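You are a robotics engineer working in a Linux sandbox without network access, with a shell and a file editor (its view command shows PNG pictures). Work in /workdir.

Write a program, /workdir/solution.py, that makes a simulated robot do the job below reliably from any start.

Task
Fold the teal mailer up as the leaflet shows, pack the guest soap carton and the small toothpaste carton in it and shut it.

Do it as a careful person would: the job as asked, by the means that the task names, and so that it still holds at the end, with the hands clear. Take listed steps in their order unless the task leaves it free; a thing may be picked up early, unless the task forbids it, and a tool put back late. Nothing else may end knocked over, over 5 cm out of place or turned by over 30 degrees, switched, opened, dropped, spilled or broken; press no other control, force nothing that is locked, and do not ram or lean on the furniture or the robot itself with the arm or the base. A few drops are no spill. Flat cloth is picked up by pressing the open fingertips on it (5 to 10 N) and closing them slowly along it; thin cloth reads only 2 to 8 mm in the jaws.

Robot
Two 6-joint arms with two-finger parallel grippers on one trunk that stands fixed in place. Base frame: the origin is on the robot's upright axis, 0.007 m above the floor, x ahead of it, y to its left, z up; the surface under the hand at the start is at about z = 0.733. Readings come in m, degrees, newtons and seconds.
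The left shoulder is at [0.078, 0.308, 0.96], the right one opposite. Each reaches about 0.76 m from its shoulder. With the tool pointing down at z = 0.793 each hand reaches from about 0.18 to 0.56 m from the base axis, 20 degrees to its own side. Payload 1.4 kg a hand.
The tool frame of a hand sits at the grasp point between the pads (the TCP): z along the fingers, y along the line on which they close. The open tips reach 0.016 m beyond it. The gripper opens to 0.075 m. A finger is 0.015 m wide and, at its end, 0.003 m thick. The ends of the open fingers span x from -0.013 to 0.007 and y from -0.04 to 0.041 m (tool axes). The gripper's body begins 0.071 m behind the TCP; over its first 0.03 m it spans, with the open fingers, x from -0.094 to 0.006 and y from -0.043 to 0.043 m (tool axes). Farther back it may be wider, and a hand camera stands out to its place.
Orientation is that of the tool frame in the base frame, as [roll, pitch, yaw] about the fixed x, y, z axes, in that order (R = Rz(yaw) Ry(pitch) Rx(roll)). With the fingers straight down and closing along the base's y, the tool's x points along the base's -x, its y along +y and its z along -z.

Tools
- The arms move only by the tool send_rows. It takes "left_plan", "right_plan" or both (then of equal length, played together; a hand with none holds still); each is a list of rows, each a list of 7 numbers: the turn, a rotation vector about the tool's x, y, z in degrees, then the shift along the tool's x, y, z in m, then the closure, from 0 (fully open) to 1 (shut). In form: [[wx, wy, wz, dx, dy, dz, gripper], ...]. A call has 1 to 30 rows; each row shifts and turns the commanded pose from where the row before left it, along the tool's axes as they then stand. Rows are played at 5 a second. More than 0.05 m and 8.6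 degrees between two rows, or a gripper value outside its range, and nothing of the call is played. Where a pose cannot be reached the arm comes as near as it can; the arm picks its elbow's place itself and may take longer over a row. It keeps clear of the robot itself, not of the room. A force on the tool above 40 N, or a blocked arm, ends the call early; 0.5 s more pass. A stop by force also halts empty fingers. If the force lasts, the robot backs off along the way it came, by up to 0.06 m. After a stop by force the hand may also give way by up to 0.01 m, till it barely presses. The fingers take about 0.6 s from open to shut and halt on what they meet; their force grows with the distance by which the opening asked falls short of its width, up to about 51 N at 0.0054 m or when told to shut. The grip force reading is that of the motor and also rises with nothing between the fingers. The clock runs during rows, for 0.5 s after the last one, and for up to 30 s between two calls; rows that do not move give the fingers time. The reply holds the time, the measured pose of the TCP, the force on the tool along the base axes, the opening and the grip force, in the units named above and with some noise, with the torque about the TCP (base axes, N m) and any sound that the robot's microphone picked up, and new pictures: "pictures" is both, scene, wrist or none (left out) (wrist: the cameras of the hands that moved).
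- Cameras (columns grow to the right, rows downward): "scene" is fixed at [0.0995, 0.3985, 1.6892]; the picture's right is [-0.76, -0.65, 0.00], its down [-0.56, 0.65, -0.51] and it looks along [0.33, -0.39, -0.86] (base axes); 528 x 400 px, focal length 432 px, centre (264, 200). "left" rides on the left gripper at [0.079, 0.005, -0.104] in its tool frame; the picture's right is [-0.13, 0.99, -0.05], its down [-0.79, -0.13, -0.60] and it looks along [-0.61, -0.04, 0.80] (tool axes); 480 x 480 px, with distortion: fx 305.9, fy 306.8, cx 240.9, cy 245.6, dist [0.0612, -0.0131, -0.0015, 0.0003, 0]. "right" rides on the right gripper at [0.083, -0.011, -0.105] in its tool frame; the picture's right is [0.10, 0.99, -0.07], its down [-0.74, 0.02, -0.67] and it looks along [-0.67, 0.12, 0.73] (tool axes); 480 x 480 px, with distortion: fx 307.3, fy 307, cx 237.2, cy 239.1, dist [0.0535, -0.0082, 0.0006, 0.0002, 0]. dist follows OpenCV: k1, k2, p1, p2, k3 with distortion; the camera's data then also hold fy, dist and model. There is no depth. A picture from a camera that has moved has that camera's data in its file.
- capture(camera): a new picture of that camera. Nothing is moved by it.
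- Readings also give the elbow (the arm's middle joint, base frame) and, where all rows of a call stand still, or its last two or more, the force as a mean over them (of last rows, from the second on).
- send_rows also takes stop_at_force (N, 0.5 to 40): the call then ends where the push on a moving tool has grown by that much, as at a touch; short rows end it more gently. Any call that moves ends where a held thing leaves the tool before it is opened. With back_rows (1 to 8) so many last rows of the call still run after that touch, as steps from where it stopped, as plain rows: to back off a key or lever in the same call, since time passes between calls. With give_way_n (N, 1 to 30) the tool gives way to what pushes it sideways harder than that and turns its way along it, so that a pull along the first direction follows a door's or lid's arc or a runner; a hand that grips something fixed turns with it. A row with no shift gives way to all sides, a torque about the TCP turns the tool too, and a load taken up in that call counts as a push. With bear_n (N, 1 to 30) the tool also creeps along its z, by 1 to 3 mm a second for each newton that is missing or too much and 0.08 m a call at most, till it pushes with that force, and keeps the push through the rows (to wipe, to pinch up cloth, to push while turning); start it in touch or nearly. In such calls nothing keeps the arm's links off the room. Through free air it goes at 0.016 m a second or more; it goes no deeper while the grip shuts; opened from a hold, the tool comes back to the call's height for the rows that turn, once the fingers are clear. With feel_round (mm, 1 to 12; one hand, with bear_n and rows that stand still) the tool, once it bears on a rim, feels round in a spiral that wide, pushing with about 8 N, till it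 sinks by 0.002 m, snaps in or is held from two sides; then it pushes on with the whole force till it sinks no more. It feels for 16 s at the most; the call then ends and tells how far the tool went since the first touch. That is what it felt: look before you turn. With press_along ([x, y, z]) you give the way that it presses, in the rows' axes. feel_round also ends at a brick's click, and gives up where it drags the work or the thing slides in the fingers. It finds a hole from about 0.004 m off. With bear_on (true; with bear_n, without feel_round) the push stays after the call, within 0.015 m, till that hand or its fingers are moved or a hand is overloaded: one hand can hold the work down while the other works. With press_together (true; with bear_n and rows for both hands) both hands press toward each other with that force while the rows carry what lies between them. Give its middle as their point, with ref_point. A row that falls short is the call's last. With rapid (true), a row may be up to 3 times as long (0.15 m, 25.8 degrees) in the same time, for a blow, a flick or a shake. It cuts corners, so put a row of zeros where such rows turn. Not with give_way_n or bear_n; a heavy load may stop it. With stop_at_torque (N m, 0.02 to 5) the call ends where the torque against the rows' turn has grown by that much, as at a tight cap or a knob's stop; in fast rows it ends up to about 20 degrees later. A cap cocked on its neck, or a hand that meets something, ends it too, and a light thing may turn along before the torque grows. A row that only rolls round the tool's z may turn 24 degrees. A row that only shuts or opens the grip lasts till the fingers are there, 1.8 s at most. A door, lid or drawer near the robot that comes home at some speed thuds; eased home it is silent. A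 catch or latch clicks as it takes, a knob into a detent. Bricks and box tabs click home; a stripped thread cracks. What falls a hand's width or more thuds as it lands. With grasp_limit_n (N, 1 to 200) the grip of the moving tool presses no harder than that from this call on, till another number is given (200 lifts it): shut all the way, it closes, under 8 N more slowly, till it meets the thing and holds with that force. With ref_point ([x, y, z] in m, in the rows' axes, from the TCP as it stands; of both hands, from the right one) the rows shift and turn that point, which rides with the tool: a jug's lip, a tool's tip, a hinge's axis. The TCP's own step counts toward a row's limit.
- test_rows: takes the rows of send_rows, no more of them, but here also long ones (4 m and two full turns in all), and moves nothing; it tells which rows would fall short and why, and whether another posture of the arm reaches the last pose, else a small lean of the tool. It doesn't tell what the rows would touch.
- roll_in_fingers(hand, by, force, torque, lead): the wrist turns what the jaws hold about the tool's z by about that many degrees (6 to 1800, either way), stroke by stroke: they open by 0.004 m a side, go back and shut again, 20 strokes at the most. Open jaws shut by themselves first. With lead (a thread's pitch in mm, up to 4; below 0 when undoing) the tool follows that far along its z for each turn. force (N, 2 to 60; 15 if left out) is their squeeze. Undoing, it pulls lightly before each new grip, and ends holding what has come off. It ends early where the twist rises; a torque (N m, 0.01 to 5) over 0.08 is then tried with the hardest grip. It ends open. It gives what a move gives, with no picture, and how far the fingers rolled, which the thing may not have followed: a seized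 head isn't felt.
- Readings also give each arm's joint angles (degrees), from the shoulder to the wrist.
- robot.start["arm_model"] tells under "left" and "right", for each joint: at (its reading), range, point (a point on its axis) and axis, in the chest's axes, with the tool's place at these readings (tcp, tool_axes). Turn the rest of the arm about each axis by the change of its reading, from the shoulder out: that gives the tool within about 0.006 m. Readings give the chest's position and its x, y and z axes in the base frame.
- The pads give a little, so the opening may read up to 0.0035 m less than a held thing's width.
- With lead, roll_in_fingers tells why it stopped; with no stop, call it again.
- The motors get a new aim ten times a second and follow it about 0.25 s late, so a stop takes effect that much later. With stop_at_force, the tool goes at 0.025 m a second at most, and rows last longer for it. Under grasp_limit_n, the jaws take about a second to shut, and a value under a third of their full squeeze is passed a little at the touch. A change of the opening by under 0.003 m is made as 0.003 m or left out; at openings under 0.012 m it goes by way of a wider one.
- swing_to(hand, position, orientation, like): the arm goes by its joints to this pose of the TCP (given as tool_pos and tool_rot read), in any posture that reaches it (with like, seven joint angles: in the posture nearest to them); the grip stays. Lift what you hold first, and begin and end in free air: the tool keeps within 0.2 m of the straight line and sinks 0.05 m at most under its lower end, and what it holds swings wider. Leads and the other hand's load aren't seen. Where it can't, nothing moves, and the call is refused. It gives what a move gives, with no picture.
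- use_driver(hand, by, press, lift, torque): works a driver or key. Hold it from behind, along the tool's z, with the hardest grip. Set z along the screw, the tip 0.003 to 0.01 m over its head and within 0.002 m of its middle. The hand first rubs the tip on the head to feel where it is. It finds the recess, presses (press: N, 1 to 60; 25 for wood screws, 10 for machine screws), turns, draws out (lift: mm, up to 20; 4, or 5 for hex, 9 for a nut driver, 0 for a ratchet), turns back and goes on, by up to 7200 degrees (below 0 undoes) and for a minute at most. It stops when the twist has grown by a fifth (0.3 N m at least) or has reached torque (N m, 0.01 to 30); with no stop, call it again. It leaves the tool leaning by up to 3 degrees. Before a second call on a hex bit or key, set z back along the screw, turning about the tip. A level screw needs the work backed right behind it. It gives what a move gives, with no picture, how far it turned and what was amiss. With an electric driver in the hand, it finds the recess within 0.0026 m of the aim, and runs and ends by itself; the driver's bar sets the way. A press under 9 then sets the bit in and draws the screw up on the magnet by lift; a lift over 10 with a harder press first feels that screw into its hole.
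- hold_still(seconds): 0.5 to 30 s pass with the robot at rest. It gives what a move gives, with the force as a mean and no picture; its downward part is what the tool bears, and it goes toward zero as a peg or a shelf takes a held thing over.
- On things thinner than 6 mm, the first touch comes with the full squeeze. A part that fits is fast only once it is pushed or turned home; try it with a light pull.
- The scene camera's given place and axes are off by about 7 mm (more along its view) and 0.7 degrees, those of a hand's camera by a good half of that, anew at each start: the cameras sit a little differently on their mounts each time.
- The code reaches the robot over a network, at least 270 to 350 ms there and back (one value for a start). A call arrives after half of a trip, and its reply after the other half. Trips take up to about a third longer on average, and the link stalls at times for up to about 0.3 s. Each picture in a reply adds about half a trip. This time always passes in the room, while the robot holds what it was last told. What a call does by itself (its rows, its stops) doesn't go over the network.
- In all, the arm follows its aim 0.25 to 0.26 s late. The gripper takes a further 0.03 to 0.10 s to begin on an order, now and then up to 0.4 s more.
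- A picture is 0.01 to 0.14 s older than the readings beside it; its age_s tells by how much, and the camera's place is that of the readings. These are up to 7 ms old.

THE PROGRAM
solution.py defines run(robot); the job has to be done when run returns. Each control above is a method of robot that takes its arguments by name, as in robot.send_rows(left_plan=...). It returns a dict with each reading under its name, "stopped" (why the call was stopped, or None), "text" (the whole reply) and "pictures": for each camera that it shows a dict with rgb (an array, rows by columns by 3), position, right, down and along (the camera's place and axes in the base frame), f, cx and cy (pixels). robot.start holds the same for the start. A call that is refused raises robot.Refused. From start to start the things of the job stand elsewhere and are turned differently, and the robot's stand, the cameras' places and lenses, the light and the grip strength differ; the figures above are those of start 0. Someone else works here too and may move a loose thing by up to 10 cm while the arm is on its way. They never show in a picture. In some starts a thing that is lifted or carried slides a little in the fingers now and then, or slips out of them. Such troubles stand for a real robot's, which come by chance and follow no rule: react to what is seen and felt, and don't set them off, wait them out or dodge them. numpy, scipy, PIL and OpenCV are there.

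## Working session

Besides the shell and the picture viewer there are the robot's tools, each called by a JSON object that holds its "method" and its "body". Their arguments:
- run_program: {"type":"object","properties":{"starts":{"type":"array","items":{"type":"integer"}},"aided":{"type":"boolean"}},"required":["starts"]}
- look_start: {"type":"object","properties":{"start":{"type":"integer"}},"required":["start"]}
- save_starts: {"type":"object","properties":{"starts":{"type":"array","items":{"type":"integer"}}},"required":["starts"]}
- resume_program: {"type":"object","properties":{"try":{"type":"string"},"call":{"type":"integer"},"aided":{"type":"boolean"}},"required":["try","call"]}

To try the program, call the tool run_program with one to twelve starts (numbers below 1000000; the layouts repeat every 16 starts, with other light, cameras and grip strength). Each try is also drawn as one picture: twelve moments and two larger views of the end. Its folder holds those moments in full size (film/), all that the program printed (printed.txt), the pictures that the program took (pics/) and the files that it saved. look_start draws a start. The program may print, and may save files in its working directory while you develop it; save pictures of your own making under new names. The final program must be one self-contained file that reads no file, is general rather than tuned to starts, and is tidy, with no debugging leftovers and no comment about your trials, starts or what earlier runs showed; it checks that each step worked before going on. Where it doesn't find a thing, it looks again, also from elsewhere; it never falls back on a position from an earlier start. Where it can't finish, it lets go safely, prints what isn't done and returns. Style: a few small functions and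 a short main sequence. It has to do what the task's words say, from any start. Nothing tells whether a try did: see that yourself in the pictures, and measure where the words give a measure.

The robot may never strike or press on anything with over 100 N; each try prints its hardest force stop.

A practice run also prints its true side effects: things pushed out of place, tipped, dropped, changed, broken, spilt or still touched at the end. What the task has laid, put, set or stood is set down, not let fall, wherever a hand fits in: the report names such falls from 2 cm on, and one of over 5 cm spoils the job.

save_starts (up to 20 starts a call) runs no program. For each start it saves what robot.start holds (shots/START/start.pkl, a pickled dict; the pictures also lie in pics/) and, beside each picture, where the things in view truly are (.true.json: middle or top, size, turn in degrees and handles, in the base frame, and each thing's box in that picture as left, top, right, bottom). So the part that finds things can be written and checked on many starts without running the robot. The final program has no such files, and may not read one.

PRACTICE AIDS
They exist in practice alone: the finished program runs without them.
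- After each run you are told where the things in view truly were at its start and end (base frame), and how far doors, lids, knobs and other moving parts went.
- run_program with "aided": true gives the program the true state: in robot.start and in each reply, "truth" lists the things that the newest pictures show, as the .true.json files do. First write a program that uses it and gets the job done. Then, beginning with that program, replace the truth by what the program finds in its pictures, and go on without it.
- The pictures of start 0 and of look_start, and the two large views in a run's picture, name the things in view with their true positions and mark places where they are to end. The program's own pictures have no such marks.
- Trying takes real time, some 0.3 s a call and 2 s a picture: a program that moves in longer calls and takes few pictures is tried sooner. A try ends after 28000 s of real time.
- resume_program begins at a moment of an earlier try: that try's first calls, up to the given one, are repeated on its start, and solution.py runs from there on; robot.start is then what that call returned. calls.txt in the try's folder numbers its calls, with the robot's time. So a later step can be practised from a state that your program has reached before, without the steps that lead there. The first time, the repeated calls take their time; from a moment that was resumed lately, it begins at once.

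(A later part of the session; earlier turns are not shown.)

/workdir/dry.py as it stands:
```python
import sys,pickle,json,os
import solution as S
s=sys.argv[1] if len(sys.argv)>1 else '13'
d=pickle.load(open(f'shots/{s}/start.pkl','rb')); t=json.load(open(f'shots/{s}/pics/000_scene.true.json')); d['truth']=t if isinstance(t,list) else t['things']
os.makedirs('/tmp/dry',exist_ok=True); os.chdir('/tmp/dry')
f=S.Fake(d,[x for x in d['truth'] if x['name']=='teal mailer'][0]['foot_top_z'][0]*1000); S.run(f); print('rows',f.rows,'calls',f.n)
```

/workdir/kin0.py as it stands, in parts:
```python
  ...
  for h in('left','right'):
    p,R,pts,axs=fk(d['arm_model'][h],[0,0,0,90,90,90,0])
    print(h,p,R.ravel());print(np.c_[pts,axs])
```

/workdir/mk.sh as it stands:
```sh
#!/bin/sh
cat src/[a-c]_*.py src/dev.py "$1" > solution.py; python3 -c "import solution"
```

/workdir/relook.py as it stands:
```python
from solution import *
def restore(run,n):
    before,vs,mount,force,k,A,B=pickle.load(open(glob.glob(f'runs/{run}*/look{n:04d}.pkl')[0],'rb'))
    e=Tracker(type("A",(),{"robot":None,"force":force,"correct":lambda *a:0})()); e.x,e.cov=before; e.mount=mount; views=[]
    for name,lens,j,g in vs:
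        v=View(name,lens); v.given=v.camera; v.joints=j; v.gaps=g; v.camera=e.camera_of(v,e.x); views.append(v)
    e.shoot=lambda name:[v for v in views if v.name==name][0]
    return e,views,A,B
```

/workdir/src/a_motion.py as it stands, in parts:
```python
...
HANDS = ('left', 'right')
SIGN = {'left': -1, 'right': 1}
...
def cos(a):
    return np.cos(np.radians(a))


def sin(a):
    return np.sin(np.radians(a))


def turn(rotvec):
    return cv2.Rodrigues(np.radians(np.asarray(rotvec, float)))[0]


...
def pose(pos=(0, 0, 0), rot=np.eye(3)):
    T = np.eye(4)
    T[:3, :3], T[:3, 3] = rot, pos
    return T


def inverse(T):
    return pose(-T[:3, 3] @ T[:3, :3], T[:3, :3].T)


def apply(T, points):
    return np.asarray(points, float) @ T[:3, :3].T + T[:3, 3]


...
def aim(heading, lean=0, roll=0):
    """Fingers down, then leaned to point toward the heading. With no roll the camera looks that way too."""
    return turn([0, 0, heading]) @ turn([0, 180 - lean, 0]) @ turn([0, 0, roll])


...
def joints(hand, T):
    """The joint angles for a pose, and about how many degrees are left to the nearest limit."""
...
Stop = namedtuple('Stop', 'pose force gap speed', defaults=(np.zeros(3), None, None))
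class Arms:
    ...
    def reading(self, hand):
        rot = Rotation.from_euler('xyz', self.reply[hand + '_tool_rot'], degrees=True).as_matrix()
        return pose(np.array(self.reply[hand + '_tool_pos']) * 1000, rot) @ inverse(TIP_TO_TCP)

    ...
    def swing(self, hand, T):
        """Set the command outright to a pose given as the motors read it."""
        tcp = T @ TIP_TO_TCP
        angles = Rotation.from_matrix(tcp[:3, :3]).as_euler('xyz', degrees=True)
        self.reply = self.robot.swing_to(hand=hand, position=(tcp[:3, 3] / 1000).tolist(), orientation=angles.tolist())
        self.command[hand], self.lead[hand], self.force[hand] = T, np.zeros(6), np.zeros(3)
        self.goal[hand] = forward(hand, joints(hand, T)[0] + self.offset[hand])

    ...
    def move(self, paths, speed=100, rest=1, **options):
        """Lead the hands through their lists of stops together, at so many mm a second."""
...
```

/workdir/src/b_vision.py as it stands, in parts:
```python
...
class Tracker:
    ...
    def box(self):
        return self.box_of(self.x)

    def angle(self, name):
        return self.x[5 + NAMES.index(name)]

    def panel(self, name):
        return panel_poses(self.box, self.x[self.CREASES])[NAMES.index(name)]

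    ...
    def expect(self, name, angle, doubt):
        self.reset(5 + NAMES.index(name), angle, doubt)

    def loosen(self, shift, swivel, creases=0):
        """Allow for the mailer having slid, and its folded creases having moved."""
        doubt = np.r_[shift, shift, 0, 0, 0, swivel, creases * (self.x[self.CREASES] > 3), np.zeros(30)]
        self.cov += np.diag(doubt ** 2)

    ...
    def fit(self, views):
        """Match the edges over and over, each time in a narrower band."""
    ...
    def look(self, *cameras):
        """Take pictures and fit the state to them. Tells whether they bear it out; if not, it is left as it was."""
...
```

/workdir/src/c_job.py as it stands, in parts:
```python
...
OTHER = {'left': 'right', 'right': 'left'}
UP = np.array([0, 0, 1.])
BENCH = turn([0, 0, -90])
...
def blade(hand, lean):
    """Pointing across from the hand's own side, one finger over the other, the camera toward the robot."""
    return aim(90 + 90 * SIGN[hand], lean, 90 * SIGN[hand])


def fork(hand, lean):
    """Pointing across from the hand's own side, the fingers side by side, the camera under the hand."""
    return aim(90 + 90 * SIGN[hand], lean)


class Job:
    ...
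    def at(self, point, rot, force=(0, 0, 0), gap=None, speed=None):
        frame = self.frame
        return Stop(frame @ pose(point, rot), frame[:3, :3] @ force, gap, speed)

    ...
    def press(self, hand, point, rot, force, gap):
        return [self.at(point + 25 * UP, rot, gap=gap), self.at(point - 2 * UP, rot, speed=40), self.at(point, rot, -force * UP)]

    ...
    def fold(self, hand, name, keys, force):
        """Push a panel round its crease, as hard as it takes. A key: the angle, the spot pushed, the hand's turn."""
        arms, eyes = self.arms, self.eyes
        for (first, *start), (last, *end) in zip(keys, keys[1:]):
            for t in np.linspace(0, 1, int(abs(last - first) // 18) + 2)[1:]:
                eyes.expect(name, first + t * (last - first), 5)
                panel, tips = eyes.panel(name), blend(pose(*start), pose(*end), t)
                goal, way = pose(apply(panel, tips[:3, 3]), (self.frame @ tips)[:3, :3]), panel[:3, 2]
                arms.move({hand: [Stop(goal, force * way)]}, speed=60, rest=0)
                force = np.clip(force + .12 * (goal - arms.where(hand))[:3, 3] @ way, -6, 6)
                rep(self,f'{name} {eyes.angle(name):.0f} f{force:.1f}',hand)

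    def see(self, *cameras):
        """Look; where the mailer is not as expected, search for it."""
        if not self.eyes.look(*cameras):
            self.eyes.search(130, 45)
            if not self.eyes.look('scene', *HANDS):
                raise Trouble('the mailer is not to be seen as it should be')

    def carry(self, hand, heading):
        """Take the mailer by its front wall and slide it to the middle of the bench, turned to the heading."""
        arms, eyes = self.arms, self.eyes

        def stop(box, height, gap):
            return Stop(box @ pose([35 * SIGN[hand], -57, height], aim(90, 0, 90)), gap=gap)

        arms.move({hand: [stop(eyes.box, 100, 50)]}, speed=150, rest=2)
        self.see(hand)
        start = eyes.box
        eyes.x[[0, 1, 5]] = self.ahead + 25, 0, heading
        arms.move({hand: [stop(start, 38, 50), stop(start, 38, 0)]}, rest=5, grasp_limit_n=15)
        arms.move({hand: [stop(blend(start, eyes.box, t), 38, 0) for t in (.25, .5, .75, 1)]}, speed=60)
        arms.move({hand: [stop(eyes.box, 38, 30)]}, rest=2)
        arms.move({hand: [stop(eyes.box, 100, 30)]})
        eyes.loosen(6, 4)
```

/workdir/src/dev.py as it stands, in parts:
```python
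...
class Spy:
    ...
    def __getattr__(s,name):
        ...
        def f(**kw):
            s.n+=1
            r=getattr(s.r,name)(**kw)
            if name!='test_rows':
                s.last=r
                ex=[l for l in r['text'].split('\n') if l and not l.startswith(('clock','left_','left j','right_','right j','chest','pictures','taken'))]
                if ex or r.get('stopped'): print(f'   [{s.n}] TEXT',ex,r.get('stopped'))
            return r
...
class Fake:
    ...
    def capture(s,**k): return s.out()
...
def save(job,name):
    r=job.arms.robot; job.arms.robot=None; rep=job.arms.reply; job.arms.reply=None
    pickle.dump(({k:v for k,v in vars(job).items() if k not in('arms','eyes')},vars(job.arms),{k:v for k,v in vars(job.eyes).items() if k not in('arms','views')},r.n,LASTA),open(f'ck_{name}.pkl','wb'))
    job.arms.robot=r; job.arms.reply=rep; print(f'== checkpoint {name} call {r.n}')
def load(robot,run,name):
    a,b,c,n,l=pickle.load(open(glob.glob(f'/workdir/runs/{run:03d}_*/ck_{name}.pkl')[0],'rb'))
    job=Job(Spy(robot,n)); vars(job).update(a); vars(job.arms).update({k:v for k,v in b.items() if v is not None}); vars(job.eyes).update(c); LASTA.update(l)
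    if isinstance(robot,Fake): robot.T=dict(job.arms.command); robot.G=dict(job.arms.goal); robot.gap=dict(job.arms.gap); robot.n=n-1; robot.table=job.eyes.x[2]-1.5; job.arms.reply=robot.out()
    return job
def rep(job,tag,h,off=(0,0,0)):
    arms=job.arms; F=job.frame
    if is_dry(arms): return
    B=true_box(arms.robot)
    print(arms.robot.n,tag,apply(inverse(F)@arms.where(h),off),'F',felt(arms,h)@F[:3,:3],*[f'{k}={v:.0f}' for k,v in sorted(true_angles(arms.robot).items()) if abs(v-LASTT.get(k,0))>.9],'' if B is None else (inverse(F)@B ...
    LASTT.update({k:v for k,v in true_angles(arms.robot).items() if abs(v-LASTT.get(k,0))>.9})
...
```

```bash
cd /workdir
sed -i 's/force + .12 \* (goal/force + .09 * (goal/' src/c_job.py
cat > e12.py <<'EOF'
def view(job):
    job.arms.move({h:[Stop(pose([job.ahead,0,job.eyes.x[2]],BENCH)@pose([190*s,-40,120],aim(90+55*s,25)))] for h,s in SIGN.items()},speed=150,rest=2); job.see('scene',*HANDS)
def hold(job,o):
    s=SIGN[o]; job.arms.move({o:[job.at([150*s,-5,100],fork(o,22),gap=20),job.at([45*s,-5,90],fork(o,22))]+job.press(o,np.array([45*s,-5,0]),fork(o,22),15,20)}); rep(job,'hold',o)
def unhold(job,o):
    s=SIGN[o]; job.arms.move({o:[job.at([45*s,-5,z],fork(o,22)) for z in(0,90)]+[job.at([170*s,-5,100],fork(o,22))]})
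def main(robot):
    job=load(robot,33,'turned'); arms=job.arms; eyes=job.eyes; at=job.at
    for hand,side in(('left','-'),('right','+')):
        s=SIGN[hand]; o=OTHER[hand]; hold(job,o)
        eyes.loosen(2,1,4); job.see(hand,'scene')
        for wall,w,R0,R1,y0 in(('back',1,turn([15,0,0])@fork(hand,55),turn([15,0,0])@fork(hand,50),90),('front',-1,turn([22,0,0])@fork(hand,42),fork(hand,45),70)):
            name=wall+' ear'+side; spot=np.array([131*s,y0*w,-4]); F=job.frame
            def P(d,up=0): return Stop(pose(apply(eyes.panel(name),spot+d)+up*UP,F[:3,:3]@R0),gap=0)
            arms.move({hand:[P([50*s,0,0],50),P([40*s,0,-18]),P([0,0,-14])]},speed=120)
            job.fold(hand,name,[(eyes.angle(name),spot,R0),(60,spot,R0),(110,[128*s,88*w,-4],R1),(160,[128*s,90*w,-4],R1)],1); arms.robot.hold_still(seconds=2)
            arms.robot.capture(camera=o); rep(job,'held',hand)
            eyes.expect(name,88,8); eyes.loosen(1,1,3)
            arms.move({hand:[at([70*s,10*w,45],R1),at([130*s,0,75],R1),at([170*s,0,90],fork(hand,30),gap=60)]},rest=2); eyes.look(*HANDS)
        if hand=='left': unhold(job,o)
    save(job,'ears')
    G=40; o=(0,-G/2,0); Y=-10; N=5
    def polar(x,y,r,a): return np.array([x+r*cos(a),y,r*sin(a)])
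    def F(p,lean,f=(0,0,0),v=None):
        R=blade('right',lean); return at(p+R@[0,G/2,0],R,f,G,v)
    arms.move({'right':[F([233,Y,70],10),F([233,Y,25],10)]},rest=2); eyes.look('right')
    arms.move({'right':[F([232,Y,-4],10,v=20),F([225,Y,-4],10,[-N,0,0],15)]+[F(polar(156,Y,67,a),10-a/3,polar(0,0,-N,a)+UP*min(a/16,.5),6 if a<12 else 25) for a in(3,10,20,30,40,50)]},rest=5); rep(job,'pried','right',o)
    arms.move({'right':[F([250,Y,80],10)]},speed=60); rep(job,'rel','right',o); save(job,'pried')
EOF
./mk.sh e12.py; python3 dry.py 12 | grep -v ==
```

```text
rows 326 calls 168
```

{"method": "resume_program", "body": {"try": "033_start12", "call": 105, "aided": true}}

```text
start 12: the program ran to its end; ended at 257 s after 20 calls; force stops 1, the hardest at 57 N; side effects: gift box is still touched; picture: runs/035_start12/film.png
truly, at the start (base frame, m): teal mailer middle [0.437, -0.099, 0.737], turned -102.0 degrees; guest soap carton middle [0.53, 0.239, 0.745], turned 87.0 degrees; teal mailer inside top [0.441, -0.099, 0.738], turned -102.0 degrees; small toothpaste carton middle [0.558, -0.36, 0.745], turned -51.0 degrees; teal mailer right inner wall middle [0.397, -0.289, 0.737], turned to 0.0 degrees (shut 90.0, open 0.0); teal mailer right wall top middle [0.404, -0.255, 0.737], turned to 0.0 degrees (shut 90.0, open 0.0); teal mailer right outer wall middle [0.411, -0.221, 0.737], turned to -0.0 degrees (shut 90.0, open 0.0); teal mailer right front ear middle [0.328, -0.193, 0.737], turned to -0.0 degrees (shut 90.0, open 0.0); teal mailer left inner wall middle [0.477, 0.091, 0.737], turned to 0.0 degrees (shut 90.0, open 0.0)
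truly, at the end (base frame, m): teal mailer middle [0.436, -0.011, 0.737], turned -91.0 degrees; guest soap carton middle [0.485, 0.286, 0.745], turned 25.0 degrees; teal mailer inside top [0.44, -0.011, 0.738], turned -91.0 degrees; small toothpaste carton middle [0.558, -0.36, 0.745], turned -51.0 degrees; teal mailer front wall middle [0.378, -0.01, 0.768], turned to 87.7 degrees (shut 90.0, open 0.0); teal mailer right outer wall middle [0.434, -0.136, 0.737], turned to 0.0 degrees (shut 90.0, open 0.0); teal mailer left front ear middle [0.375, 0.105, 0.767], turned to -11.2 degrees (shut 90.0, open 0.0); teal mailer right front ear middle [0.372, -0.124, 0.767], turned to -11.2 degrees (shut 90.0, open 0.0); teal mailer back wall middle [0.507, -0.012, 0.765], turned to 62.2 degrees (shut 90.0, open 0.0); teal mailer right back ear middle [0.505, -0.126, 0.764], turned to -0.7 degrees (shut 90.0, open 0.0); teal mailer right wall top middle [0.434, -0.17, 0.737], turned to 0.0 degrees (shut 90.0, open 0.0); teal mailer left inner wall middle [0.438, 0.183, 0.737], turned to 0.0 degrees (shut 90.0, open 0.0); teal mailer left wall top middle [0.438, 0.149, 0.737], turned to 0.0 degrees (shut 90.0, open 0.0); teal mailer left outer wall middle [0.438, 0.114, 0.737], turned to 0.1 degrees (shut 90.0, open 0.0); teal mailer right inner wall middle [0.434, -0.205, 0.737], turned to 0.0 degrees (shut 90.0, open 0.0); teal mailer left back ear middle [0.485, 0.079, 0.775], turned to 90.3 degrees (shut 90.0, open 0.0)
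truly, parts that move: teal mailer right inner wall turns from 90 (shut) to 0 (open) degrees: 0 at the start, 0 to 0 on the way, 0 at the end; teal mailer right wall top turns from 90 (shut) to 0 (open) degrees: 0 at the start, 0 to 0.1 on the way, 0 at the end; teal mailer right outer wall turns from 90 (shut) to 0 (open) degrees: -0 at the start, -0 to -0 on the way, 0 at the end; teal mailer right front ear turns from 90 (shut) to 0 (open) degrees: -0 at the start, -11.2 to -0 on the way, -11.2 at the end; teal mailer left inner wall turns from 90 (shut) to 0 (open) degrees: 0 at the start, 0 to 0 on the way, 0 at the end; teal mailer lid turns from 90 (shut) to 0 (open) degrees: 0.7 at the start, -1 to 0.7 on the way, -1 at the end; teal mailer back wall turns from 90 (shut) to 0 (open) degrees: 76.7 at the start, 62.2 to 81.9 on the way, 62.2 at the end; teal mailer front wall turns from 90 (shut) to 0 (open) degrees: 87.8 at the start, 87.7 to 92 on the way, 87.7 at the end
106 hold [ 45.2 -10.    2.5] F [ -0.4   0.6 -15.5] back=67 fearL=-11 fearR=-11 front=88 [12  7 -1]
[108] look l153/163 s225/239 [429   1 -89] err[-7 12  1] back=66/67
110 back ear- 14 f0.9 [-127.6   62.8   29.4] F [-1.7 -1.8  1.9] back=82 bearL=15 [12  7 -1]
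111 back ear- 29 f0.7 [-125.3   51.4   33.8] F [-1.4 -1.6  2. ] bearL=29 [12  7 -1]
112 back ear- 45 f0.5 [-120.5   42.6   37.1] F [-1.2 -1.4  2. ] bearL=42 [12  7 -1]
113 back ear- 60 f0.5 [-113.9   36.    39.2] F [-1.  -1.3  2. ] bearL=56 [12  7 -1]
114 back ear- 77 f0.4 [-102.1   31.3   42.9] F [-1.2 -1.2  1.6] bearL=78 [12  7 -1]
115 back ear- 93 f0.3 [-91.   26.4  39.8] F [-1.2 -0.7  1.6] back=76 bearL=97 [12  7 -1]
116 back ear- 110 f-0.1 [-74.8  36.3  45. ] F [-2.2 -1.   1.9] back=66 bearL=121 lid=-1 [12  7 -1]
117 back ear- 127 f-0.2 [-68.5  38.2  41.7] F [-1.2 -0.6  1.1] back=64 bearL=130 [12  7 -1]
118 back ear- 143 f-0.2 [-59.5  43.6  39.7] F [-1.5 -0.7  1.3] back=63 bearL=143 [12  7 -1]
119 back ear- 160 f0.1 [-54.3  50.   36.1] F [-0.8 -0.2  1.1] bearL=157 [12  7 -1]
121 held [-54.3  50.   36.1] F [-0.8 -0.2  1.1] [12  7 -1]
[124] look l84/131 r26/30 [429   1 -89] err[-7 11  1] back=63/62 bearL=90/90
   [125] TEXT ['stops so far: 1, the hardest at 57 N', 'stopped in row 13 (left hand): the force on the tool passed its limit at 57 N (the readings are from after the stop); the commanded pose is now the measured one'] stopped in row 13 (left hand): the force on the tool passed its limit at 57 N (the readings are from after the stop); the commanded pose is now the measured one
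EXC Trouble('a move ended early: stopped in row 13 (left hand): the force on the tool passed its limit at 57 N (the readings are from after the stop); the commanded pose is now the measured one') [('main', 811), ('move', 182), ('play', 168)]
```

```bash
cd /workdir && tail -3 runs/035_start12/calls.txt | cut -c1-600; ls runs/035_start12/film; python3 -c "
from PIL import Image
im=Image.open('runs/035_start12/film.png').crop((640,600,1280,1000))
import glob
a=Image.open(sorted(glob.glob('runs/035_start12/film/*'))[-1]); print(a.size); a=a.crop((100,20,380,260)).resize((840,720),Image.LANCZOS).point(lambda v:int(255*(v/255)**.65))
W=Image.new('RGB',(1480,720)); W.paste(a,(0,0)); W.paste(im,(840,0)); W.save('v/a.png')"
```

```text
123 252.8 s capture
124 253.3 s capture
125 257.1 s send_rows
00_164s.png
01_176s.png
02_186s.png
03_186s.png
04_197s.png
05_208s.png
06_220s.png
07_228s.png
08_241s.png
09_241s.png
10_253s.png
11_257s.png
(640, 400)
```

View /workdir/v/a.png

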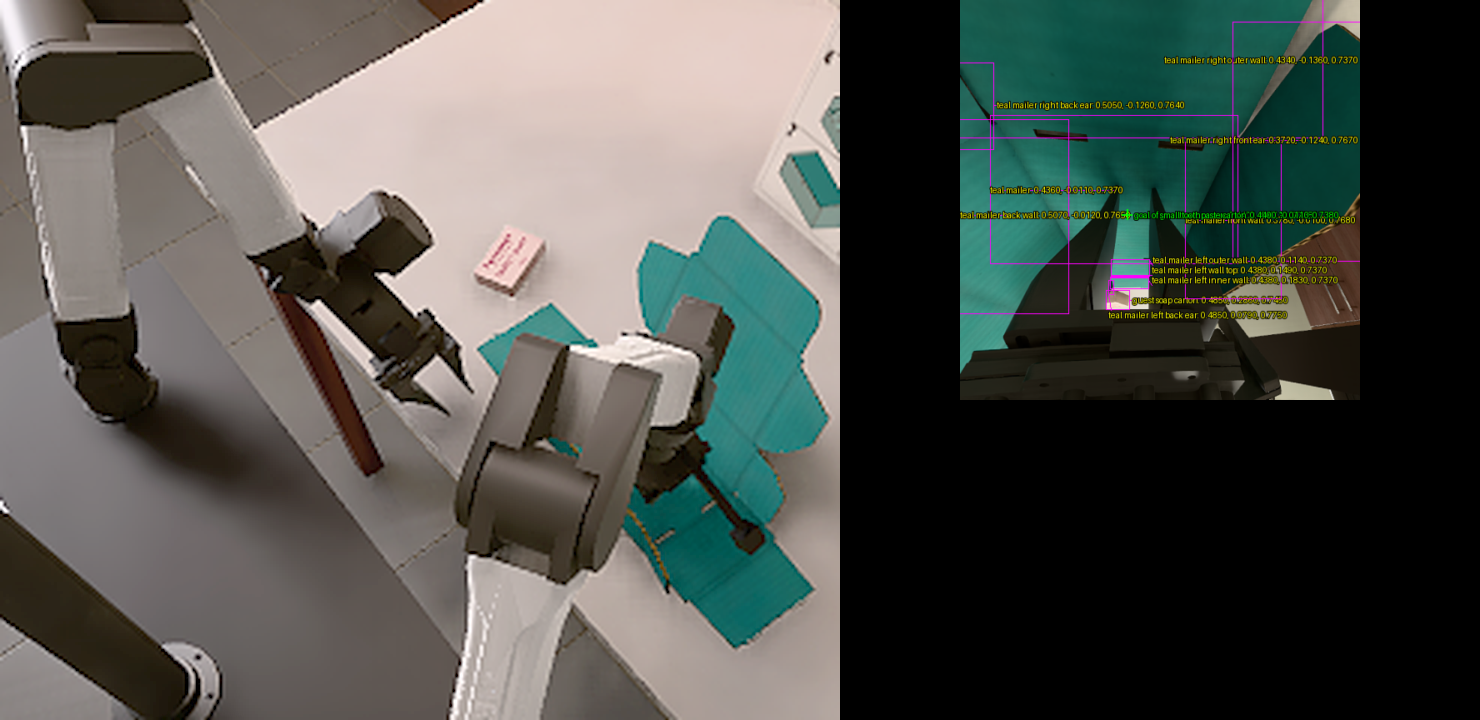

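```bash
cd /workdir && python3 - <<'EOF'
from relook import *
e,v,A,B=restore('035',124)
x,_=e.fit(v); e.x=x; print(x[:22]); print(v[0].joints,v[0].gaps)
s=-1; spot=np.array([131*s,-70,-4]); R0=turn([22,0,0])@fork('left',42)
for d,up in(([50*s,0,0],50),([40*s,0,-18],0),([0,0,-14],0)):
    T=pose(apply(e.panel('front ear-'),spot+d)+up*UP,e.box[:3,:3]@R0); print(apply(inverse(e.box),T[:3,3]),joints('left',T),apply(inverse(e.box)@T,[80,0,-123]),e.mount['left'][:3,3])
EOF
python3 -c "
from PIL import Image
import glob
W=Image.new('RGB',(1280,400))
for i,f in enumerate(sorted(glob.glob('runs/035_start12/film/*'))[-2:]): W.paste(Image.open(f),(640*i,0))
W.save('v/a.png')"
```

```text
[427.8   2.9 737.9  -0.    0.  -88.9  87.7  63.4   0.8   0.7  -0.   -0.   -0.  -10.   -2.3  -0.   -0.   -0.   -0.  -10.4  92.3   0. ]
{'left': array([-12.6,  27.3, 102.9,  39.3,  32.8,  76.6]), 'right': array([ 31.6,  45.5,  93.7,  28.8, -17. , -55.6])} {'left': 60.400000000000006, 'right': 20.5}
[-178.8  -77.6   62.6] (array([ -8.3,   4.8, 153.1,  -7. ,  38. ,  79. ]), np.float64(21.85459983538263)) [-320.5  -91.8   97.7] [  82.6    6.3 -121.9]
[-165.7  -93.5   11.9] (array([-12.4,  19.1, 159.2, -30.1,  35.8,  74.5]), np.float64(15.80688700628906)) [-307.4 -107.7   47.1] [  82.6    6.3 -121.9]
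[-127.1  -82.3   12.4] (array([-21. ,  21.9, 155.1, -33.5,  31. ,  66. ]), np.float64(19.884668784080958)) [-268.8  -96.5   47.5] [  82.6    6.3 -121.9]
```

View /workdir/v/a.png

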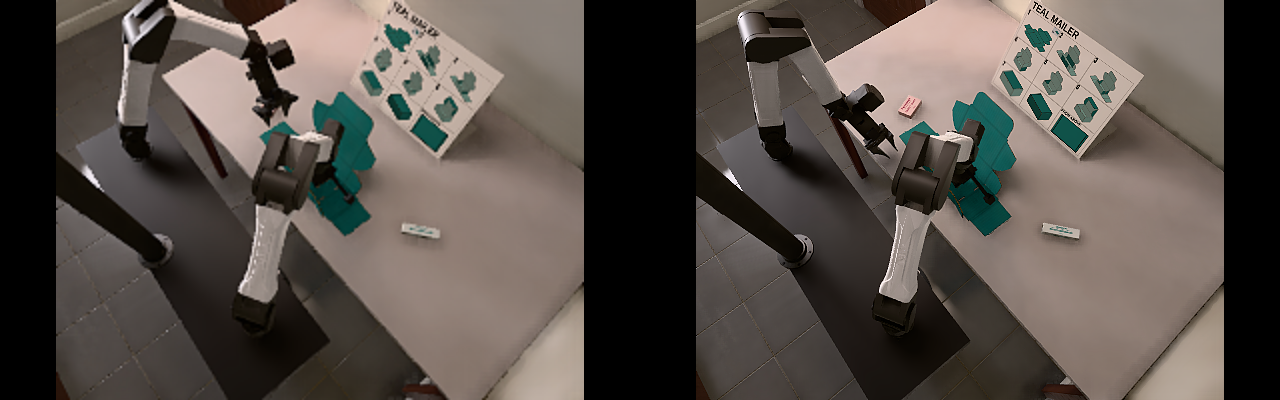

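```bash
cd /workdir && python3 - <<'EOF'
import pickle
d=pickle.load(open('shots/12/start.pkl','rb')); print([j['range'] for j in d['arm_model']['left']['joints']] if 'joints' in d['arm_model']['left'] else d['arm_model']['left'])
s=open('src/dev.py').read()
s=s.replace("print(f'   [{s.n}] TEXT',ex,r.get('stopped'))","print(f'   [{s.n}] TEXT',ex,*[f'{k}={r[k]}' for k in r if r.get('stopped') and k.startswith(HANDS) and k.split('_')[0] in r['stopped'] and 'torque' not in k])")
open('src/dev.py','w').write(s)
EOF
cat > e13.py <<'EOF'
def main(robot):
    job=load(robot,33,'turned'); arms=job.arms; eyes=job.eyes; at=job.at
    arms.swing('left',arms.reading('left')); arms.gap['left']=60
    R0=turn([22,0,0])@fork('left',42)
    for p in ([-178.8,-77.6,62.6],[-172,-85,37],[-168,-90,22],[-165.7,-93.5,11.9],[-146,-88,12],[-127.1,-82.3,12.4]):
        arms.move({'left':[at(p,R0,gap=0)]},speed=60); rep(job,'x','left'); print([arms.reply['left_'+k] for k in('force','gripper_width','joint angles')])
EOF
./mk.sh e13.py
```

```text
{'at': [-27.0, 25.18, 0.01, 81.26, 72.99, 90.56, -26.31], 'range': [[-148.0, 173.0], [-88.0, 118.0], [0.0, 0.0], [2.0, 175.0], [-88.0, 88.0], [2.0, 178.0], [-118.0, 118.0]], 'point': [[0.06, 0.3, -0.0409], [0.0778, 0.3091, 0.0], [0.0778, 0.3091, 0.0], [0.1779, 0.36, 0.2389], [0.4024, 0.4744, 0.2271], [0.4383, 0.4927, 0.1535], [0.4032, 0.4752, 0.1178]], 'axis': [[0.0, 0.0, -1.0], [-0.4539, 0.891, 0.0], [0.0, 0.0, 0.0], [-0.4539, 0.891, 0.0], [-0.4539, 0.891, 0.0], [0.891, 0.4539, 0.01], [-0.0045, -0.0132, 0.9999]], 'slides': [False, False, False, False, False, False, False], 'tcp': [0.3598, 0.4764, -0.0134], 'tool_axes': [[-0.9999, -0.012, -0.0046], [-0.012, 0.9998, 0.0131], [0.0045, 0.0132, -0.9999]]}
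```

{"method": "resume_program", "body": {"try": "035_start12", "call": 124, "aided": true}}

```text
start 12: the program ran to its end; ended at 265 s after 7 calls; force stops 0; side effects: gift box is still touched; picture: runs/036_start12/film.png
truly, at the start (base frame, m): teal mailer middle [0.437, -0.099, 0.737], turned -102.0 degrees; guest soap carton middle [0.53, 0.239, 0.745], turned 87.0 degrees; teal mailer inside top [0.441, -0.099, 0.738], turned -102.0 degrees; small toothpaste carton middle [0.558, -0.36, 0.745], turned -51.0 degrees; teal mailer right inner wall middle [0.397, -0.289, 0.737], turned to 0.0 degrees (shut 90.0, open 0.0); teal mailer right wall top middle [0.404, -0.255, 0.737], turned to 0.0 degrees (shut 90.0, open 0.0); teal mailer right outer wall middle [0.411, -0.221, 0.737], turned to -0.0 degrees (shut 90.0, open 0.0); teal mailer right front ear middle [0.328, -0.193, 0.737], turned to -0.0 degrees (shut 90.0, open 0.0); teal mailer left inner wall middle [0.477, 0.091, 0.737], turned to 0.0 degrees (shut 90.0, open 0.0)
truly, at the end (base frame, m): teal mailer middle [0.436, -0.011, 0.737], turned -91.0 degrees; guest soap carton middle [0.485, 0.286, 0.745], turned 25.0 degrees; teal mailer inside top [0.44, -0.011, 0.738], turned -91.0 degrees; small toothpaste carton middle [0.558, -0.36, 0.745], turned -51.0 degrees; teal mailer left front ear middle [0.375, 0.105, 0.767], turned to -11.2 degrees (shut 90.0, open 0.0); teal mailer front wall middle [0.378, -0.01, 0.768], turned to 87.7 degrees (shut 90.0, open 0.0); teal mailer right outer wall middle [0.434, -0.136, 0.737], turned to 0.0 degrees (shut 90.0, open 0.0); teal mailer right front ear middle [0.372, -0.124, 0.767], turned to -11.2 degrees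 (shut 90.0, open 0.0); teal mailer left outer wall middle [0.438, 0.114, 0.737], turned to 0.1 degrees (shut 90.0, open 0.0); teal mailer left wall top middle [0.438, 0.149, 0.737], turned to 0.0 degrees (shut 90.0, open 0.0); teal mailer back wall middle [0.507, -0.012, 0.765], turned to 62.2 degrees (shut 90.0, open 0.0); teal mailer right back ear middle [0.505, -0.126, 0.764], turned to -0.7 degrees (shut 90.0, open 0.0); teal mailer left inner wall middle [0.438, 0.183, 0.737], turned to 0.0 degrees (shut 90.0, open 0.0); teal mailer right wall top middle [0.434, -0.17, 0.737], turned to 0.0 degrees (shut 90.0, open 0.0); teal mailer left back ear middle [0.485, 0.079, 0.775], turned to 90.3 degrees (shut 90.0, open 0.0); teal mailer right inner wall middle [0.434, -0.205, 0.737], turned to 0.0 degrees (shut 90.0, open 0.0)
truly, parts that move: teal mailer right inner wall turns from 90 (shut) to 0 (open) degrees: 0 at the start, 0 to 0 on the way, 0 at the end; teal mailer right wall top turns from 90 (shut) to 0 (open) degrees: 0 at the start, 0 to 0 on the way, 0 at the end; teal mailer right outer wall turns from 90 (shut) to 0 (open) degrees: -0 at the start, -0 to -0 on the way, 0 at the end; teal mailer right front ear turns from 90 (shut) to 0 (open) degrees: -0 at the start, -11.2 to -0 on the way, -11.2 at the end; teal mailer left inner wall turns from 90 (shut) to 0 (open) degrees: 0 at the start, 0 to 0 on the way, 0 at the end; teal mailer left front ear turns from 90 (shut) to 0 (open) degrees: -11.2 at the start, -11.2 to -11.2 on the way, -11.2 at the end; teal mailer left wall top turns from 90 (shut) to 0 (open) degrees: 0 at the start, 0 to 0 on the way, 0 at the end; teal mailer left outer wall turns from 90 (shut) to 0 (open) degrees: 0.1 at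 the start, 0.1 to 0.1 on the way, 0.1 at the end
107 x [-182.   -79.2   62.6] F [ 3.7  2.8 -5. ] back=62 bearL=90 fearL=-11 fearR=-11 front=88 [12  7 -1]
[[1.5, -0.2, -1.7], 0.0304, [8.2, 5.5, 0.0, 151.5, -8.7, 48.1, -81.6]]
108 x [-173.1  -90.7   32.6] F [ 0.3  0.5 -0.4] [12  7 -1]
[[0.1, 1.3, 2.2], 0.0, [10.7, 12.9, 0.0, 154.9, -20.1, 49.0, -78.5]]
109 x [-168.6  -95.2   17.8] F [-1.3 -1.   2.1] [12  7 -1]
[[0.1, 1.4, 1.4], 0.0, [12.4, 17.2, 0.0, 156.8, -27.7, 50.1, -76.8]]
110 x [-165.3  -98.9    8.3] F [-1.8 -0.8  2.8] [12  7 -1]
[[0.7, 0.0, 2.3], 0.0, [13.3, 20.4, 0.0, 157.5, -31.7, 50.3, -76.2]]
111 x [-144.1  -90.7    8.4] F [-4.2 -3.2  5.6] [12  7 -1]
[[-1.6, 1.1, 2.0], 0.0, [18.2, 22.3, 0.0, 155.7, -35.5, 53.1, -71.1]]
112 x [-125.5  -84.8   11.3] F [-2.1 -1.3  2.5] [12  7 -1]
[[-1.2, 0.8, 2.2], 0.0, [21.9, 23.0, 0.0, 153.5, -36.1, 55.1, -67.5]]
```

```bash
cd /workdir
sed -i 's/arms.move({hand: \[stop(eyes.box, 38, 30)\]}, rest=2)/arms.move({hand: [stop(eyes.box, 38, 30)]}, rest=2)/; s/arms.move({hand: \[stop(eyes.box, 100, 30)\]})/arms.move({hand: [stop(eyes.box, 100, 30)]}, grasp_limit_n=200)/' src/c_job.py
python3 - <<'EOF'
s=open('e12.py').read()
s=s.replace("    for hand,side in(('left'","    arms.move({h:[Stop(arms.goal[h])] for h in HANDS},grasp_limit_n=200)\n    for hand,side in(('left'").replace("fork(hand,45),70)","fork(hand,45),72)").replace("P([50*s,0,0],50),P([40*s,0,-18])","P([35*s,0,0],50),P([28*s,0,-18],8)")
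open('e12.py','w').write(s)
EOF
./mk.sh e12.py; python3 dry.py 12 | grep -v ==
```

```text
rows 326 calls 169
```

{"method": "resume_program", "body": {"try": "033_start12", "call": 105, "aided": true}}

```text
start 12: the program ran to its end; ended at 357 s after 77 calls; force stops 0; side effects: gift box is still touched; picture: runs/037_start12/film.png
truly, at the start (base frame, m): teal mailer middle [0.437, -0.099, 0.737], turned -102.0 degrees; guest soap carton middle [0.53, 0.239, 0.745], turned 87.0 degrees; teal mailer inside top [0.441, -0.099, 0.738], turned -102.0 degrees; small toothpaste carton middle [0.558, -0.36, 0.745], turned -51.0 degrees; teal mailer right inner wall middle [0.397, -0.289, 0.737], turned to 0.0 degrees (shut 90.0, open 0.0); teal mailer right wall top middle [0.404, -0.255, 0.737], turned to 0.0 degrees (shut 90.0, open 0.0); teal mailer right outer wall middle [0.411, -0.221, 0.737], turned to -0.0 degrees (shut 90.0, open 0.0); teal mailer right front ear middle [0.328, -0.193, 0.737], turned to -0.0 degrees (shut 90.0, open 0.0); teal mailer left inner wall middle [0.477, 0.091, 0.737], turned to 0.0 degrees (shut 90.0, open 0.0)
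truly, at the end (base frame, m): teal mailer middle [0.436, -0.009, 0.737], turned -91.0 degrees; guest soap carton middle [0.485, 0.289, 0.745], turned 27.0 degrees; teal mailer inside top [0.44, -0.009, 0.738], turned -91.0 degrees; small toothpaste carton middle [0.558, -0.36, 0.745], turned -51.0 degrees; teal mailer left front ear middle [0.396, 0.083, 0.773], turned to 87.4 degrees (shut 90.0, open 0.0); teal mailer left back ear middle [0.487, 0.08, 0.776], turned to 90.6 degrees (shut 90.0, open 0.0); teal mailer front wall middle [0.371, -0.008, 0.767], turned to 74.0 degrees (shut 90.0, open 0.0); teal mailer left outer wall middle [0.438, 0.116, 0.737], turned to 0.1 degrees (shut 90.0, open 0.0); teal mailer back wall middle [0.508, -0.01, 0.764], turned to 59.9 degrees (shut 90.0, open 0.0); teal mailer right inner wall middle [0.434, -0.203, 0.738], turned to -0.7 degrees (shut 90.0, open 0.0); teal mailer left wall top middle [0.438, 0.151, 0.737], turned to 0.0 degrees (shut 90.0, open 0.0); teal mailer right wall top middle [0.434, -0.169, 0.737], turned to 1.5 degrees (shut 90.0, open 0.0); teal mailer right front ear middle [0.394, -0.097, 0.773], turned to 92.2 degrees (shut 90.0, open 0.0); teal mailer right outer wall middle [0.435, -0.134, 0.737], turned to 0.0 degrees (shut 90.0, open 0.0); teal mailer left inner wall middle [0.438, 0.185, 0.737], turned to -0.0 degrees (shut 90.0, open 0.0); teal mailer right back ear middle [0.485, -0.099, 0.776], turned to 90.0 degrees (shut 90.0, open 0.0)
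truly, parts that move: teal mailer right inner wall turns from 90 (shut) to 0 (open) degrees: 0 at the start, -0.7 to 14.7 on the way, -0.7 at the end; teal mailer right wall top turns from 90 (shut) to 0 (open) degrees: 0 at the start, 0 to 16.2 on the way, 1.5 at the end; teal mailer right outer wall turns from 90 (shut) to 0 (open) degrees: -0 at the start, -0 to 6.1 on the way, 0 at the end; teal mailer right front ear turns from 90 (shut) to 0 (open) degrees: -0 at the start, -11.2 to 161.9 on the way, 92.2 at the end; teal mailer left inner wall turns from 90 (shut) to 0 (open) degrees: 0 at the start, 0 to 0 on the way, -0 at the end; teal mailer left front ear turns from 90 (shut) to 0 (open) degrees: -11.2 at the start, -11.2 to 152.8 on the way, 87.4 at the end; teal mailer left wall top turns from 90 (shut) to 0 (open) degrees: 0 at the start, 0 to 0 on the way, 0 at the end; teal mailer left outer wall turns from 90 (shut) to 0 (open) degrees: 0.1 at the start, 0.1 to 0.1 on the way, 0.1 at the end
 fearL=93/87
143 hold [-43.6  -9.7   1.6] F [  0.9   0.7 -14.2] fearL=87 [12  7 -1]
[145] look r113/120 s127/153 [430   1 -89] err[-7 12  1] front=75/75 fearL=93/87
147 back ear+ 14 f1.1 [131.1  68.2  30.3] F [-0.1 -1.1  0.8] back=81 bearR=9 [12  6 -1]
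148 back ear+ 29 f1.1 [127.9  56.1  32.8] F [ 0.2 -1.1  2.2] bearR=25 [12  6 -1]
149 back ear+ 45 f0.9 [121.4  45.4  36.1] F [ 0.1 -0.7  2.1] bearR=42 [12  6 -1]
150 back ear+ 60 f0.9 [113.5  42.   43.2] F [-0.2 -0.6  1.4] bearR=54 [12  6 -1]
151 back ear+ 77 f0.8 [102.4  37.8  46.1] F [-0.6 -0.1  0.2] bearR=76 [12  6 -1]
152 back ear+ 93 f0.7 [89.8 33.8 45.8] F [-0.1  0.2  0.9] back=77 bearR=99 [12  6 -1]
153 back ear+ 110 f0.6 [77.3 34.3 44.8] F [0.7 0.1 1.3] back=69 bearR=115 [11  6 -1]
154 back ear+ 127 f0.7 [68.6 38.8 41.7] F [0.5 0.3 1.4] back=65 bearR=126 [11  6 -1]
155 back ear+ 143 f0.8 [59.6 45.7 39.1] F [ 1.  -0.1  1.7] back=62 bearR=140 [11  6 -1]
156 back ear+ 160 f0.9 [54.8 56.5 36. ] F [ 0.7 -0.1  1.3] back=59 bearR=158 [11  6 -1]
158 held [54.8 56.5 36. ] F [ 0.7 -0.1  1.3] [11  6 -1]
[161] look l50/59 r110/122 [429   2 -89] err[-7 12  1] back=60/60 bearR=85/90 fearL=83/87
163 front ear+ 7 f0.5 [131.7 -54.2  16.4] F [-1.2  1.6 -2.4] bearR=90 fearR=10 front=79 [12  6 -1]
164 front ear+ 25 f0.8 [130.3 -49.8  15. ] F [-0.7  1.  -1. ] fearR=14 front=84 [12  6 -1]
165 front ear+ 42 f1.5 [125.2 -43.2  14.4] F [-0.5  0.8  0.5] fearR=26 front=88 [12  6 -1]
166 front ear+ 60 f1.6 [112.5 -31.3  19.6] F [ 0.8 -0.7  4. ] fearR=58 [12  6 -1]
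167 front ear+ 77 f1.1 [ 98.5 -18.4  33.5] F [ 0.3 -1.3  2. ] fearR=88 [12  6 -1]
168 front ear+ 93 f1.0 [ 90.6 -22.3  35.3] F [-0.1 -1.1  1.3] fearR=100 front=84 [12  6 -1]
169 front ear+ 110 f0.9 [ 77.6 -24.   40.2] F [ 0.4 -1.3  2. ] fearR=117 front=80 [12  6 -1]
170 front ear+ 127 f0.6 [ 67.6 -36.   37.6] F [ 0.4 -0.3  1.5] fearR=137 front=76 [12  6 -1]
171 front ear+ 143 f0.3 [ 61.3 -43.   35. ] F [ 0.4 -0.4  1.3] fearR=151 [12  6 -1]
172 front ear+ 160 f0.2 [ 57.2 -50.2  33.2] F [-0.2 -0.3  0.4] fearR=162 front=74 [12  6 -1]
174 held [ 57.2 -50.2  33.2] F [-0.2 -0.3  0.4] [12  6 -1]
[177] look l50/59 r116/127 [429   3 -89] err[-7 13  1] fearR=92/92 bearR=85/90 fearL=82/87
== checkpoint ears call 177
[179] look r85/94 [429   2 -89] err[-7 12  1] fearL=82/87
181 pried [206.6 -10.8  45.5] F [-4.7 -0.1 -1.6] fearR=92 innerR=15 outerR=6 topR=16 [11  7 -1]
182 rel [253.1 -10.1  76.9] F [-0.3 -0.  -0.2] innerR=-1 outerR=0 topR=2 [11  7 -1]
== checkpoint pried call 182
```

```bash
cd /workdir
cat > e14.py <<'EOF'
def polar(x,y,r,a): return np.array([x+r*cos(a),y,r*sin(a)])
def main(robot):
    job=load(robot,37,'ears'); arms=job.arms; eyes=job.eyes; at=job.at
    G=40; o=(0,-G/2,0); Y=-10; N=5
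    def F(p,lean,f=(0,0,0),v=None):
        R=blade('right',lean); return at(p+R@[0,G/2,0],R,f,G,v)
    arms.move({'right':[F([233,Y,70],10),F([233,Y,25],10)]},rest=2); eyes.look('right')
    arms.move({'right':[F([232,Y,-4],10,v=20),F([225,Y,-4],10,[-N,0,0],15)]+[F(polar(156,Y,67,a),10-a/5,polar(0,0,-N,a/2)+UP*min(a/16,2),6 if a<12 else 25) for a in(3,10,20,30,40,50,60,70)]},rest=5); rep(job,'pried','right',o)
    arms.move({'right':[F([200,Y,90],10),F([250,Y,80],10)]},speed=60); rep(job,'rel','right',o); save(job,'pried')
    R=lambda p,l=50,v=None,f=0:at(p,blade('right',l),-f*UP,0,v)
    arms.move({'right':[R([255,Y,50]),R([242,Y,1],v=50),R([218,Y,1],v=40),R([210,Y,18],v=40)]}); rep(job,'under','right')
    B=lambda l,t=0:turn([t,0,0])@blade('right',l)
    eyes.expect('top+',25,10)
    job.fold('right','outer+',[(0,[210,Y,18],B(50)),(88,[197,Y,25],B(45,15))],.7); eyes.expect('top+',35,10); save(job,'raised')
    arms.robot.capture(camera='scene'); arms.robot.capture(camera='right')
    job.fold('right','top+',[(35,[208,Y,-3],B(45,15)),(90,[206,Y,-3],B(15,22))],1.5)
    arms.robot.capture(camera='scene'); arms.robot.capture(camera='right')
    job.fold('right','inner+',[(0,[206,Y,-3],B(15,22)),(30,[206,Y,-3],B(0,22)),(75,[206,Y,-5],B(0,22))],2)
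    arms.robot.capture(camera='scene'); arms.robot.capture(camera='right'); rep(job,'end','right')
EOF
./mk.sh e14.py; python3 dry.py 12 | grep -v ==
```

```text
  !! call 197 arms motor-motor -24 @2
  !! call 198 arms motor-motor -26 @0
  !! call 199 arms motor-motor -23 @0
  !! call 200 arms motor-motor -18 @0
rows 150 calls 202
```

```bash
cd /workdir && python3 - <<'EOF'
s=open('e14.py').read()
s=s.replace("B(15,22))],1.5)","B(25,22))],1.5)").replace("[(0,[206,Y,-3],B(15,22)),(30,[206,Y,-3],B(0,22)),(75,[206,Y,-5],B(0,22))]","[(0,[206,Y,-3],B(25,22)),(30,[206,Y,-3],B(14,22)),(65,[206,Y,-5],B(8,22))]")
open('e14.py','w').write(s)
EOF
./mk.sh e14.py; python3 dry.py 12 | grep -v ==
```

```text
rows 146 calls 201
```

{"method": "resume_program", "body": {"try": "037_start12", "call": 177, "aided": true}}

```text
start 12: the program ran to its end; ended at 386 s after 25 calls; force stops 0; side effects: gift box is still touched; gift box right front ear is still touched; picture: runs/038_start12/film.png
truly, at the start (base frame, m): teal mailer middle [0.437, -0.099, 0.737], turned -102.0 degrees; guest soap carton middle [0.53, 0.239, 0.745], turned 87.0 degrees; teal mailer inside top [0.441, -0.099, 0.738], turned -102.0 degrees; small toothpaste carton middle [0.558, -0.36, 0.745], turned -51.0 degrees; teal mailer right inner wall middle [0.397, -0.289, 0.737], turned to 0.0 degrees (shut 90.0, open 0.0); teal mailer right wall top middle [0.404, -0.255, 0.737], turned to 0.0 degrees (shut 90.0, open 0.0); teal mailer right outer wall middle [0.411, -0.221, 0.737], turned to -0.0 degrees (shut 90.0, open 0.0); teal mailer right front ear middle [0.328, -0.193, 0.737], turned to -0.0 degrees (shut 90.0, open 0.0); teal mailer left inner wall middle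 [0.477, 0.091, 0.737], turned to 0.0 degrees (shut 90.0, open 0.0)
truly, at the end (base frame, m): teal mailer middle [0.436, 0.001, 0.737], turned -91.0 degrees; guest soap carton middle [0.485, 0.289, 0.745], turned 27.0 degrees; teal mailer inside top [0.44, 0.001, 0.738], turned -91.0 degrees; small toothpaste carton middle [0.558, -0.36, 0.745], turned -51.0 degrees; teal mailer right front ear middle [0.394, -0.092, 0.773], turned to 81.3 degrees (shut 90.0, open 0.0); teal mailer left front ear middle [0.397, 0.093, 0.773], turned to 87.1 degrees (shut 90.0, open 0.0); teal mailer right outer wall middle [0.434, -0.124, 0.737], turned to 0.6 degrees (shut 90.0, open 0.0); teal mailer right back ear middle [0.485, -0.089, 0.776], turned to 89.8 degrees (shut 90.0, open 0.0); teal mailer front wall middle [0.371, 0.002, 0.767], turned to 74.2 degrees (shut 90.0, open 0.0); teal mailer left back ear middle [0.488, 0.09, 0.776], turned to 90.4 degrees (shut 90.0, open 0.0); teal mailer left outer wall middle [0.438, 0.126, 0.737], turned to 0.0 degrees (shut 90.0, open 0.0); teal mailer right wall top middle [0.434, -0.159, 0.738], turned to -0.3 degrees (shut 90.0, open 0.0); teal mailer back wall middle [0.509, 0.0, 0.764], turned to 60.1 degrees (shut 90.0, open 0.0); teal mailer left wall top middle [0.439, 0.161, 0.737], turned to 0.0 degrees (shut 90.0, open 0.0); teal mailer right inner wall middle [0.433, -0.193, 0.738], turned to -0.1 degrees (shut 90.0, open 0.0); teal mailer right lid wing middle [0.551, -0.106, 0.839], turned to 0.1 degrees (shut 90.0, open 0.0)
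truly, parts that move: teal mailer right inner wall turns from 90 (shut) to 0 (open) degrees: 0 at the start, -0.1 to 6.2 on the way, -0.1 at the end; teal mailer right wall top turns from 90 (shut) to 0 (open) degrees: 0 at the start, -0.3 to 6.7 on the way, -0.3 at the end; teal mailer right outer wall turns from 90 (shut) to 0 (open) degrees: -0 at the start, -0 to 5.7 on the way, 0.6 at the end; teal mailer right front ear turns from 90 (shut) to 0 (open) degrees: -0 at the start, -11.2 to 161.9 on the way, 81.3 at the end; teal mailer left inner wall turns from 90 (shut) to 0 (open) degrees: 0 at the start, 0 to 0 on the way, -0 at the end; teal mailer left front ear turns from 90 (shut) to 0 (open) degrees: -11.2 at the start, -11.2 to 152.8 on the way, 87.1 at the end; teal mailer left wall top turns from 90 (shut) to 0 (open) degrees: 0 at the start, 0 to 0 on the way, 0 at the end; teal mailer left outer wall turns from 90 (shut) to 0 (open) degrees: 0.1 at the start, 0 to 0.1 on the way, 0 at the end
[179] look r87/94 [429   2 -89] err[-7 12  1] fearL=82/87
181 pried [154.8  -8.1  58.9] F [-0.   0.1  1.6] back=60 bearL=90 bearR=90 fearL=87 fearR=92 front=74 [ 1  8 -1]
182 rel [250.9  -9.8  75.5] F [ 0.3 -0.2  1.3] [ 1  8 -1]
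== checkpoint pried call 182
183 under [208.2 -13.5  14. ] F [1.  0.4 1. ] [ 1  8 -1]
184 outer+ 18 f0.6 [193.5 -11.7  53.2] F [0.9 0.  1.2] [ 1  8 -1]
185 outer+ 35 f0.5 [169.9 -11.2  81.2] F [0.3 0.1 0.3] [ 1  8 -1]
186 outer+ 53 f0.4 [139.1 -12.3  99.9] F [-0.   0.6  0.2] [ 1  8 -1]
187 outer+ 70 f0.4 [105.7 -13.2 104.9] F [-0.1  0.3 -0.1] [ 1  8 -1]
188 outer+ 88 f0.2 [ 69.4 -16.1 102.5] F [0.6 0.6 0.8] [ 1  8 -1]
== checkpoint raised call 188
191 top+ 49 f1.0 [ 57.6 -17.5  95.6] F [0.9 0.1 0.7] [ 1  8 -1]
192 top+ 62 f0.6 [ 50.5 -16.9  86.4] F [ 1.5 -0.2  1.4] [ 1  8 -1]
193 top+ 76 f-0.0 [ 48.9 -17.5  72.1] F [ 1.1 -0.1  1.4] [ 1  8 -1]
194 top+ 90 f-0.4 [ 45.5 -15.7  63.9] F [ 1.4 -0.4  2.1] [ 1  8 -1]
197 inner+ 15 f0.7 [ 54.4 -20.2  44.1] F [ 1.3 -1.   3.3] [ 1  8 -1]
198 inner+ 30 f0.1 [ 53.2 -14.3  40.3] F [ 0.6 -0.6  1.9] [ 1  8 -1]
199 inner+ 48 f-0.3 [ 57.2 -14.7  31.4] F [ 0.7 -0.7  2.8] fearR=89 [ 1  8 -1]
200 inner+ 65 f-0.1 [ 62.  -10.3  26.2] F [ 0.4 -0.5  1.5] fearR=82 [ 1  8 -1]
202 end [ 62.  -10.3  26.2] F [ 0.4 -0.5  1.5] [ 1  8 -1]
```

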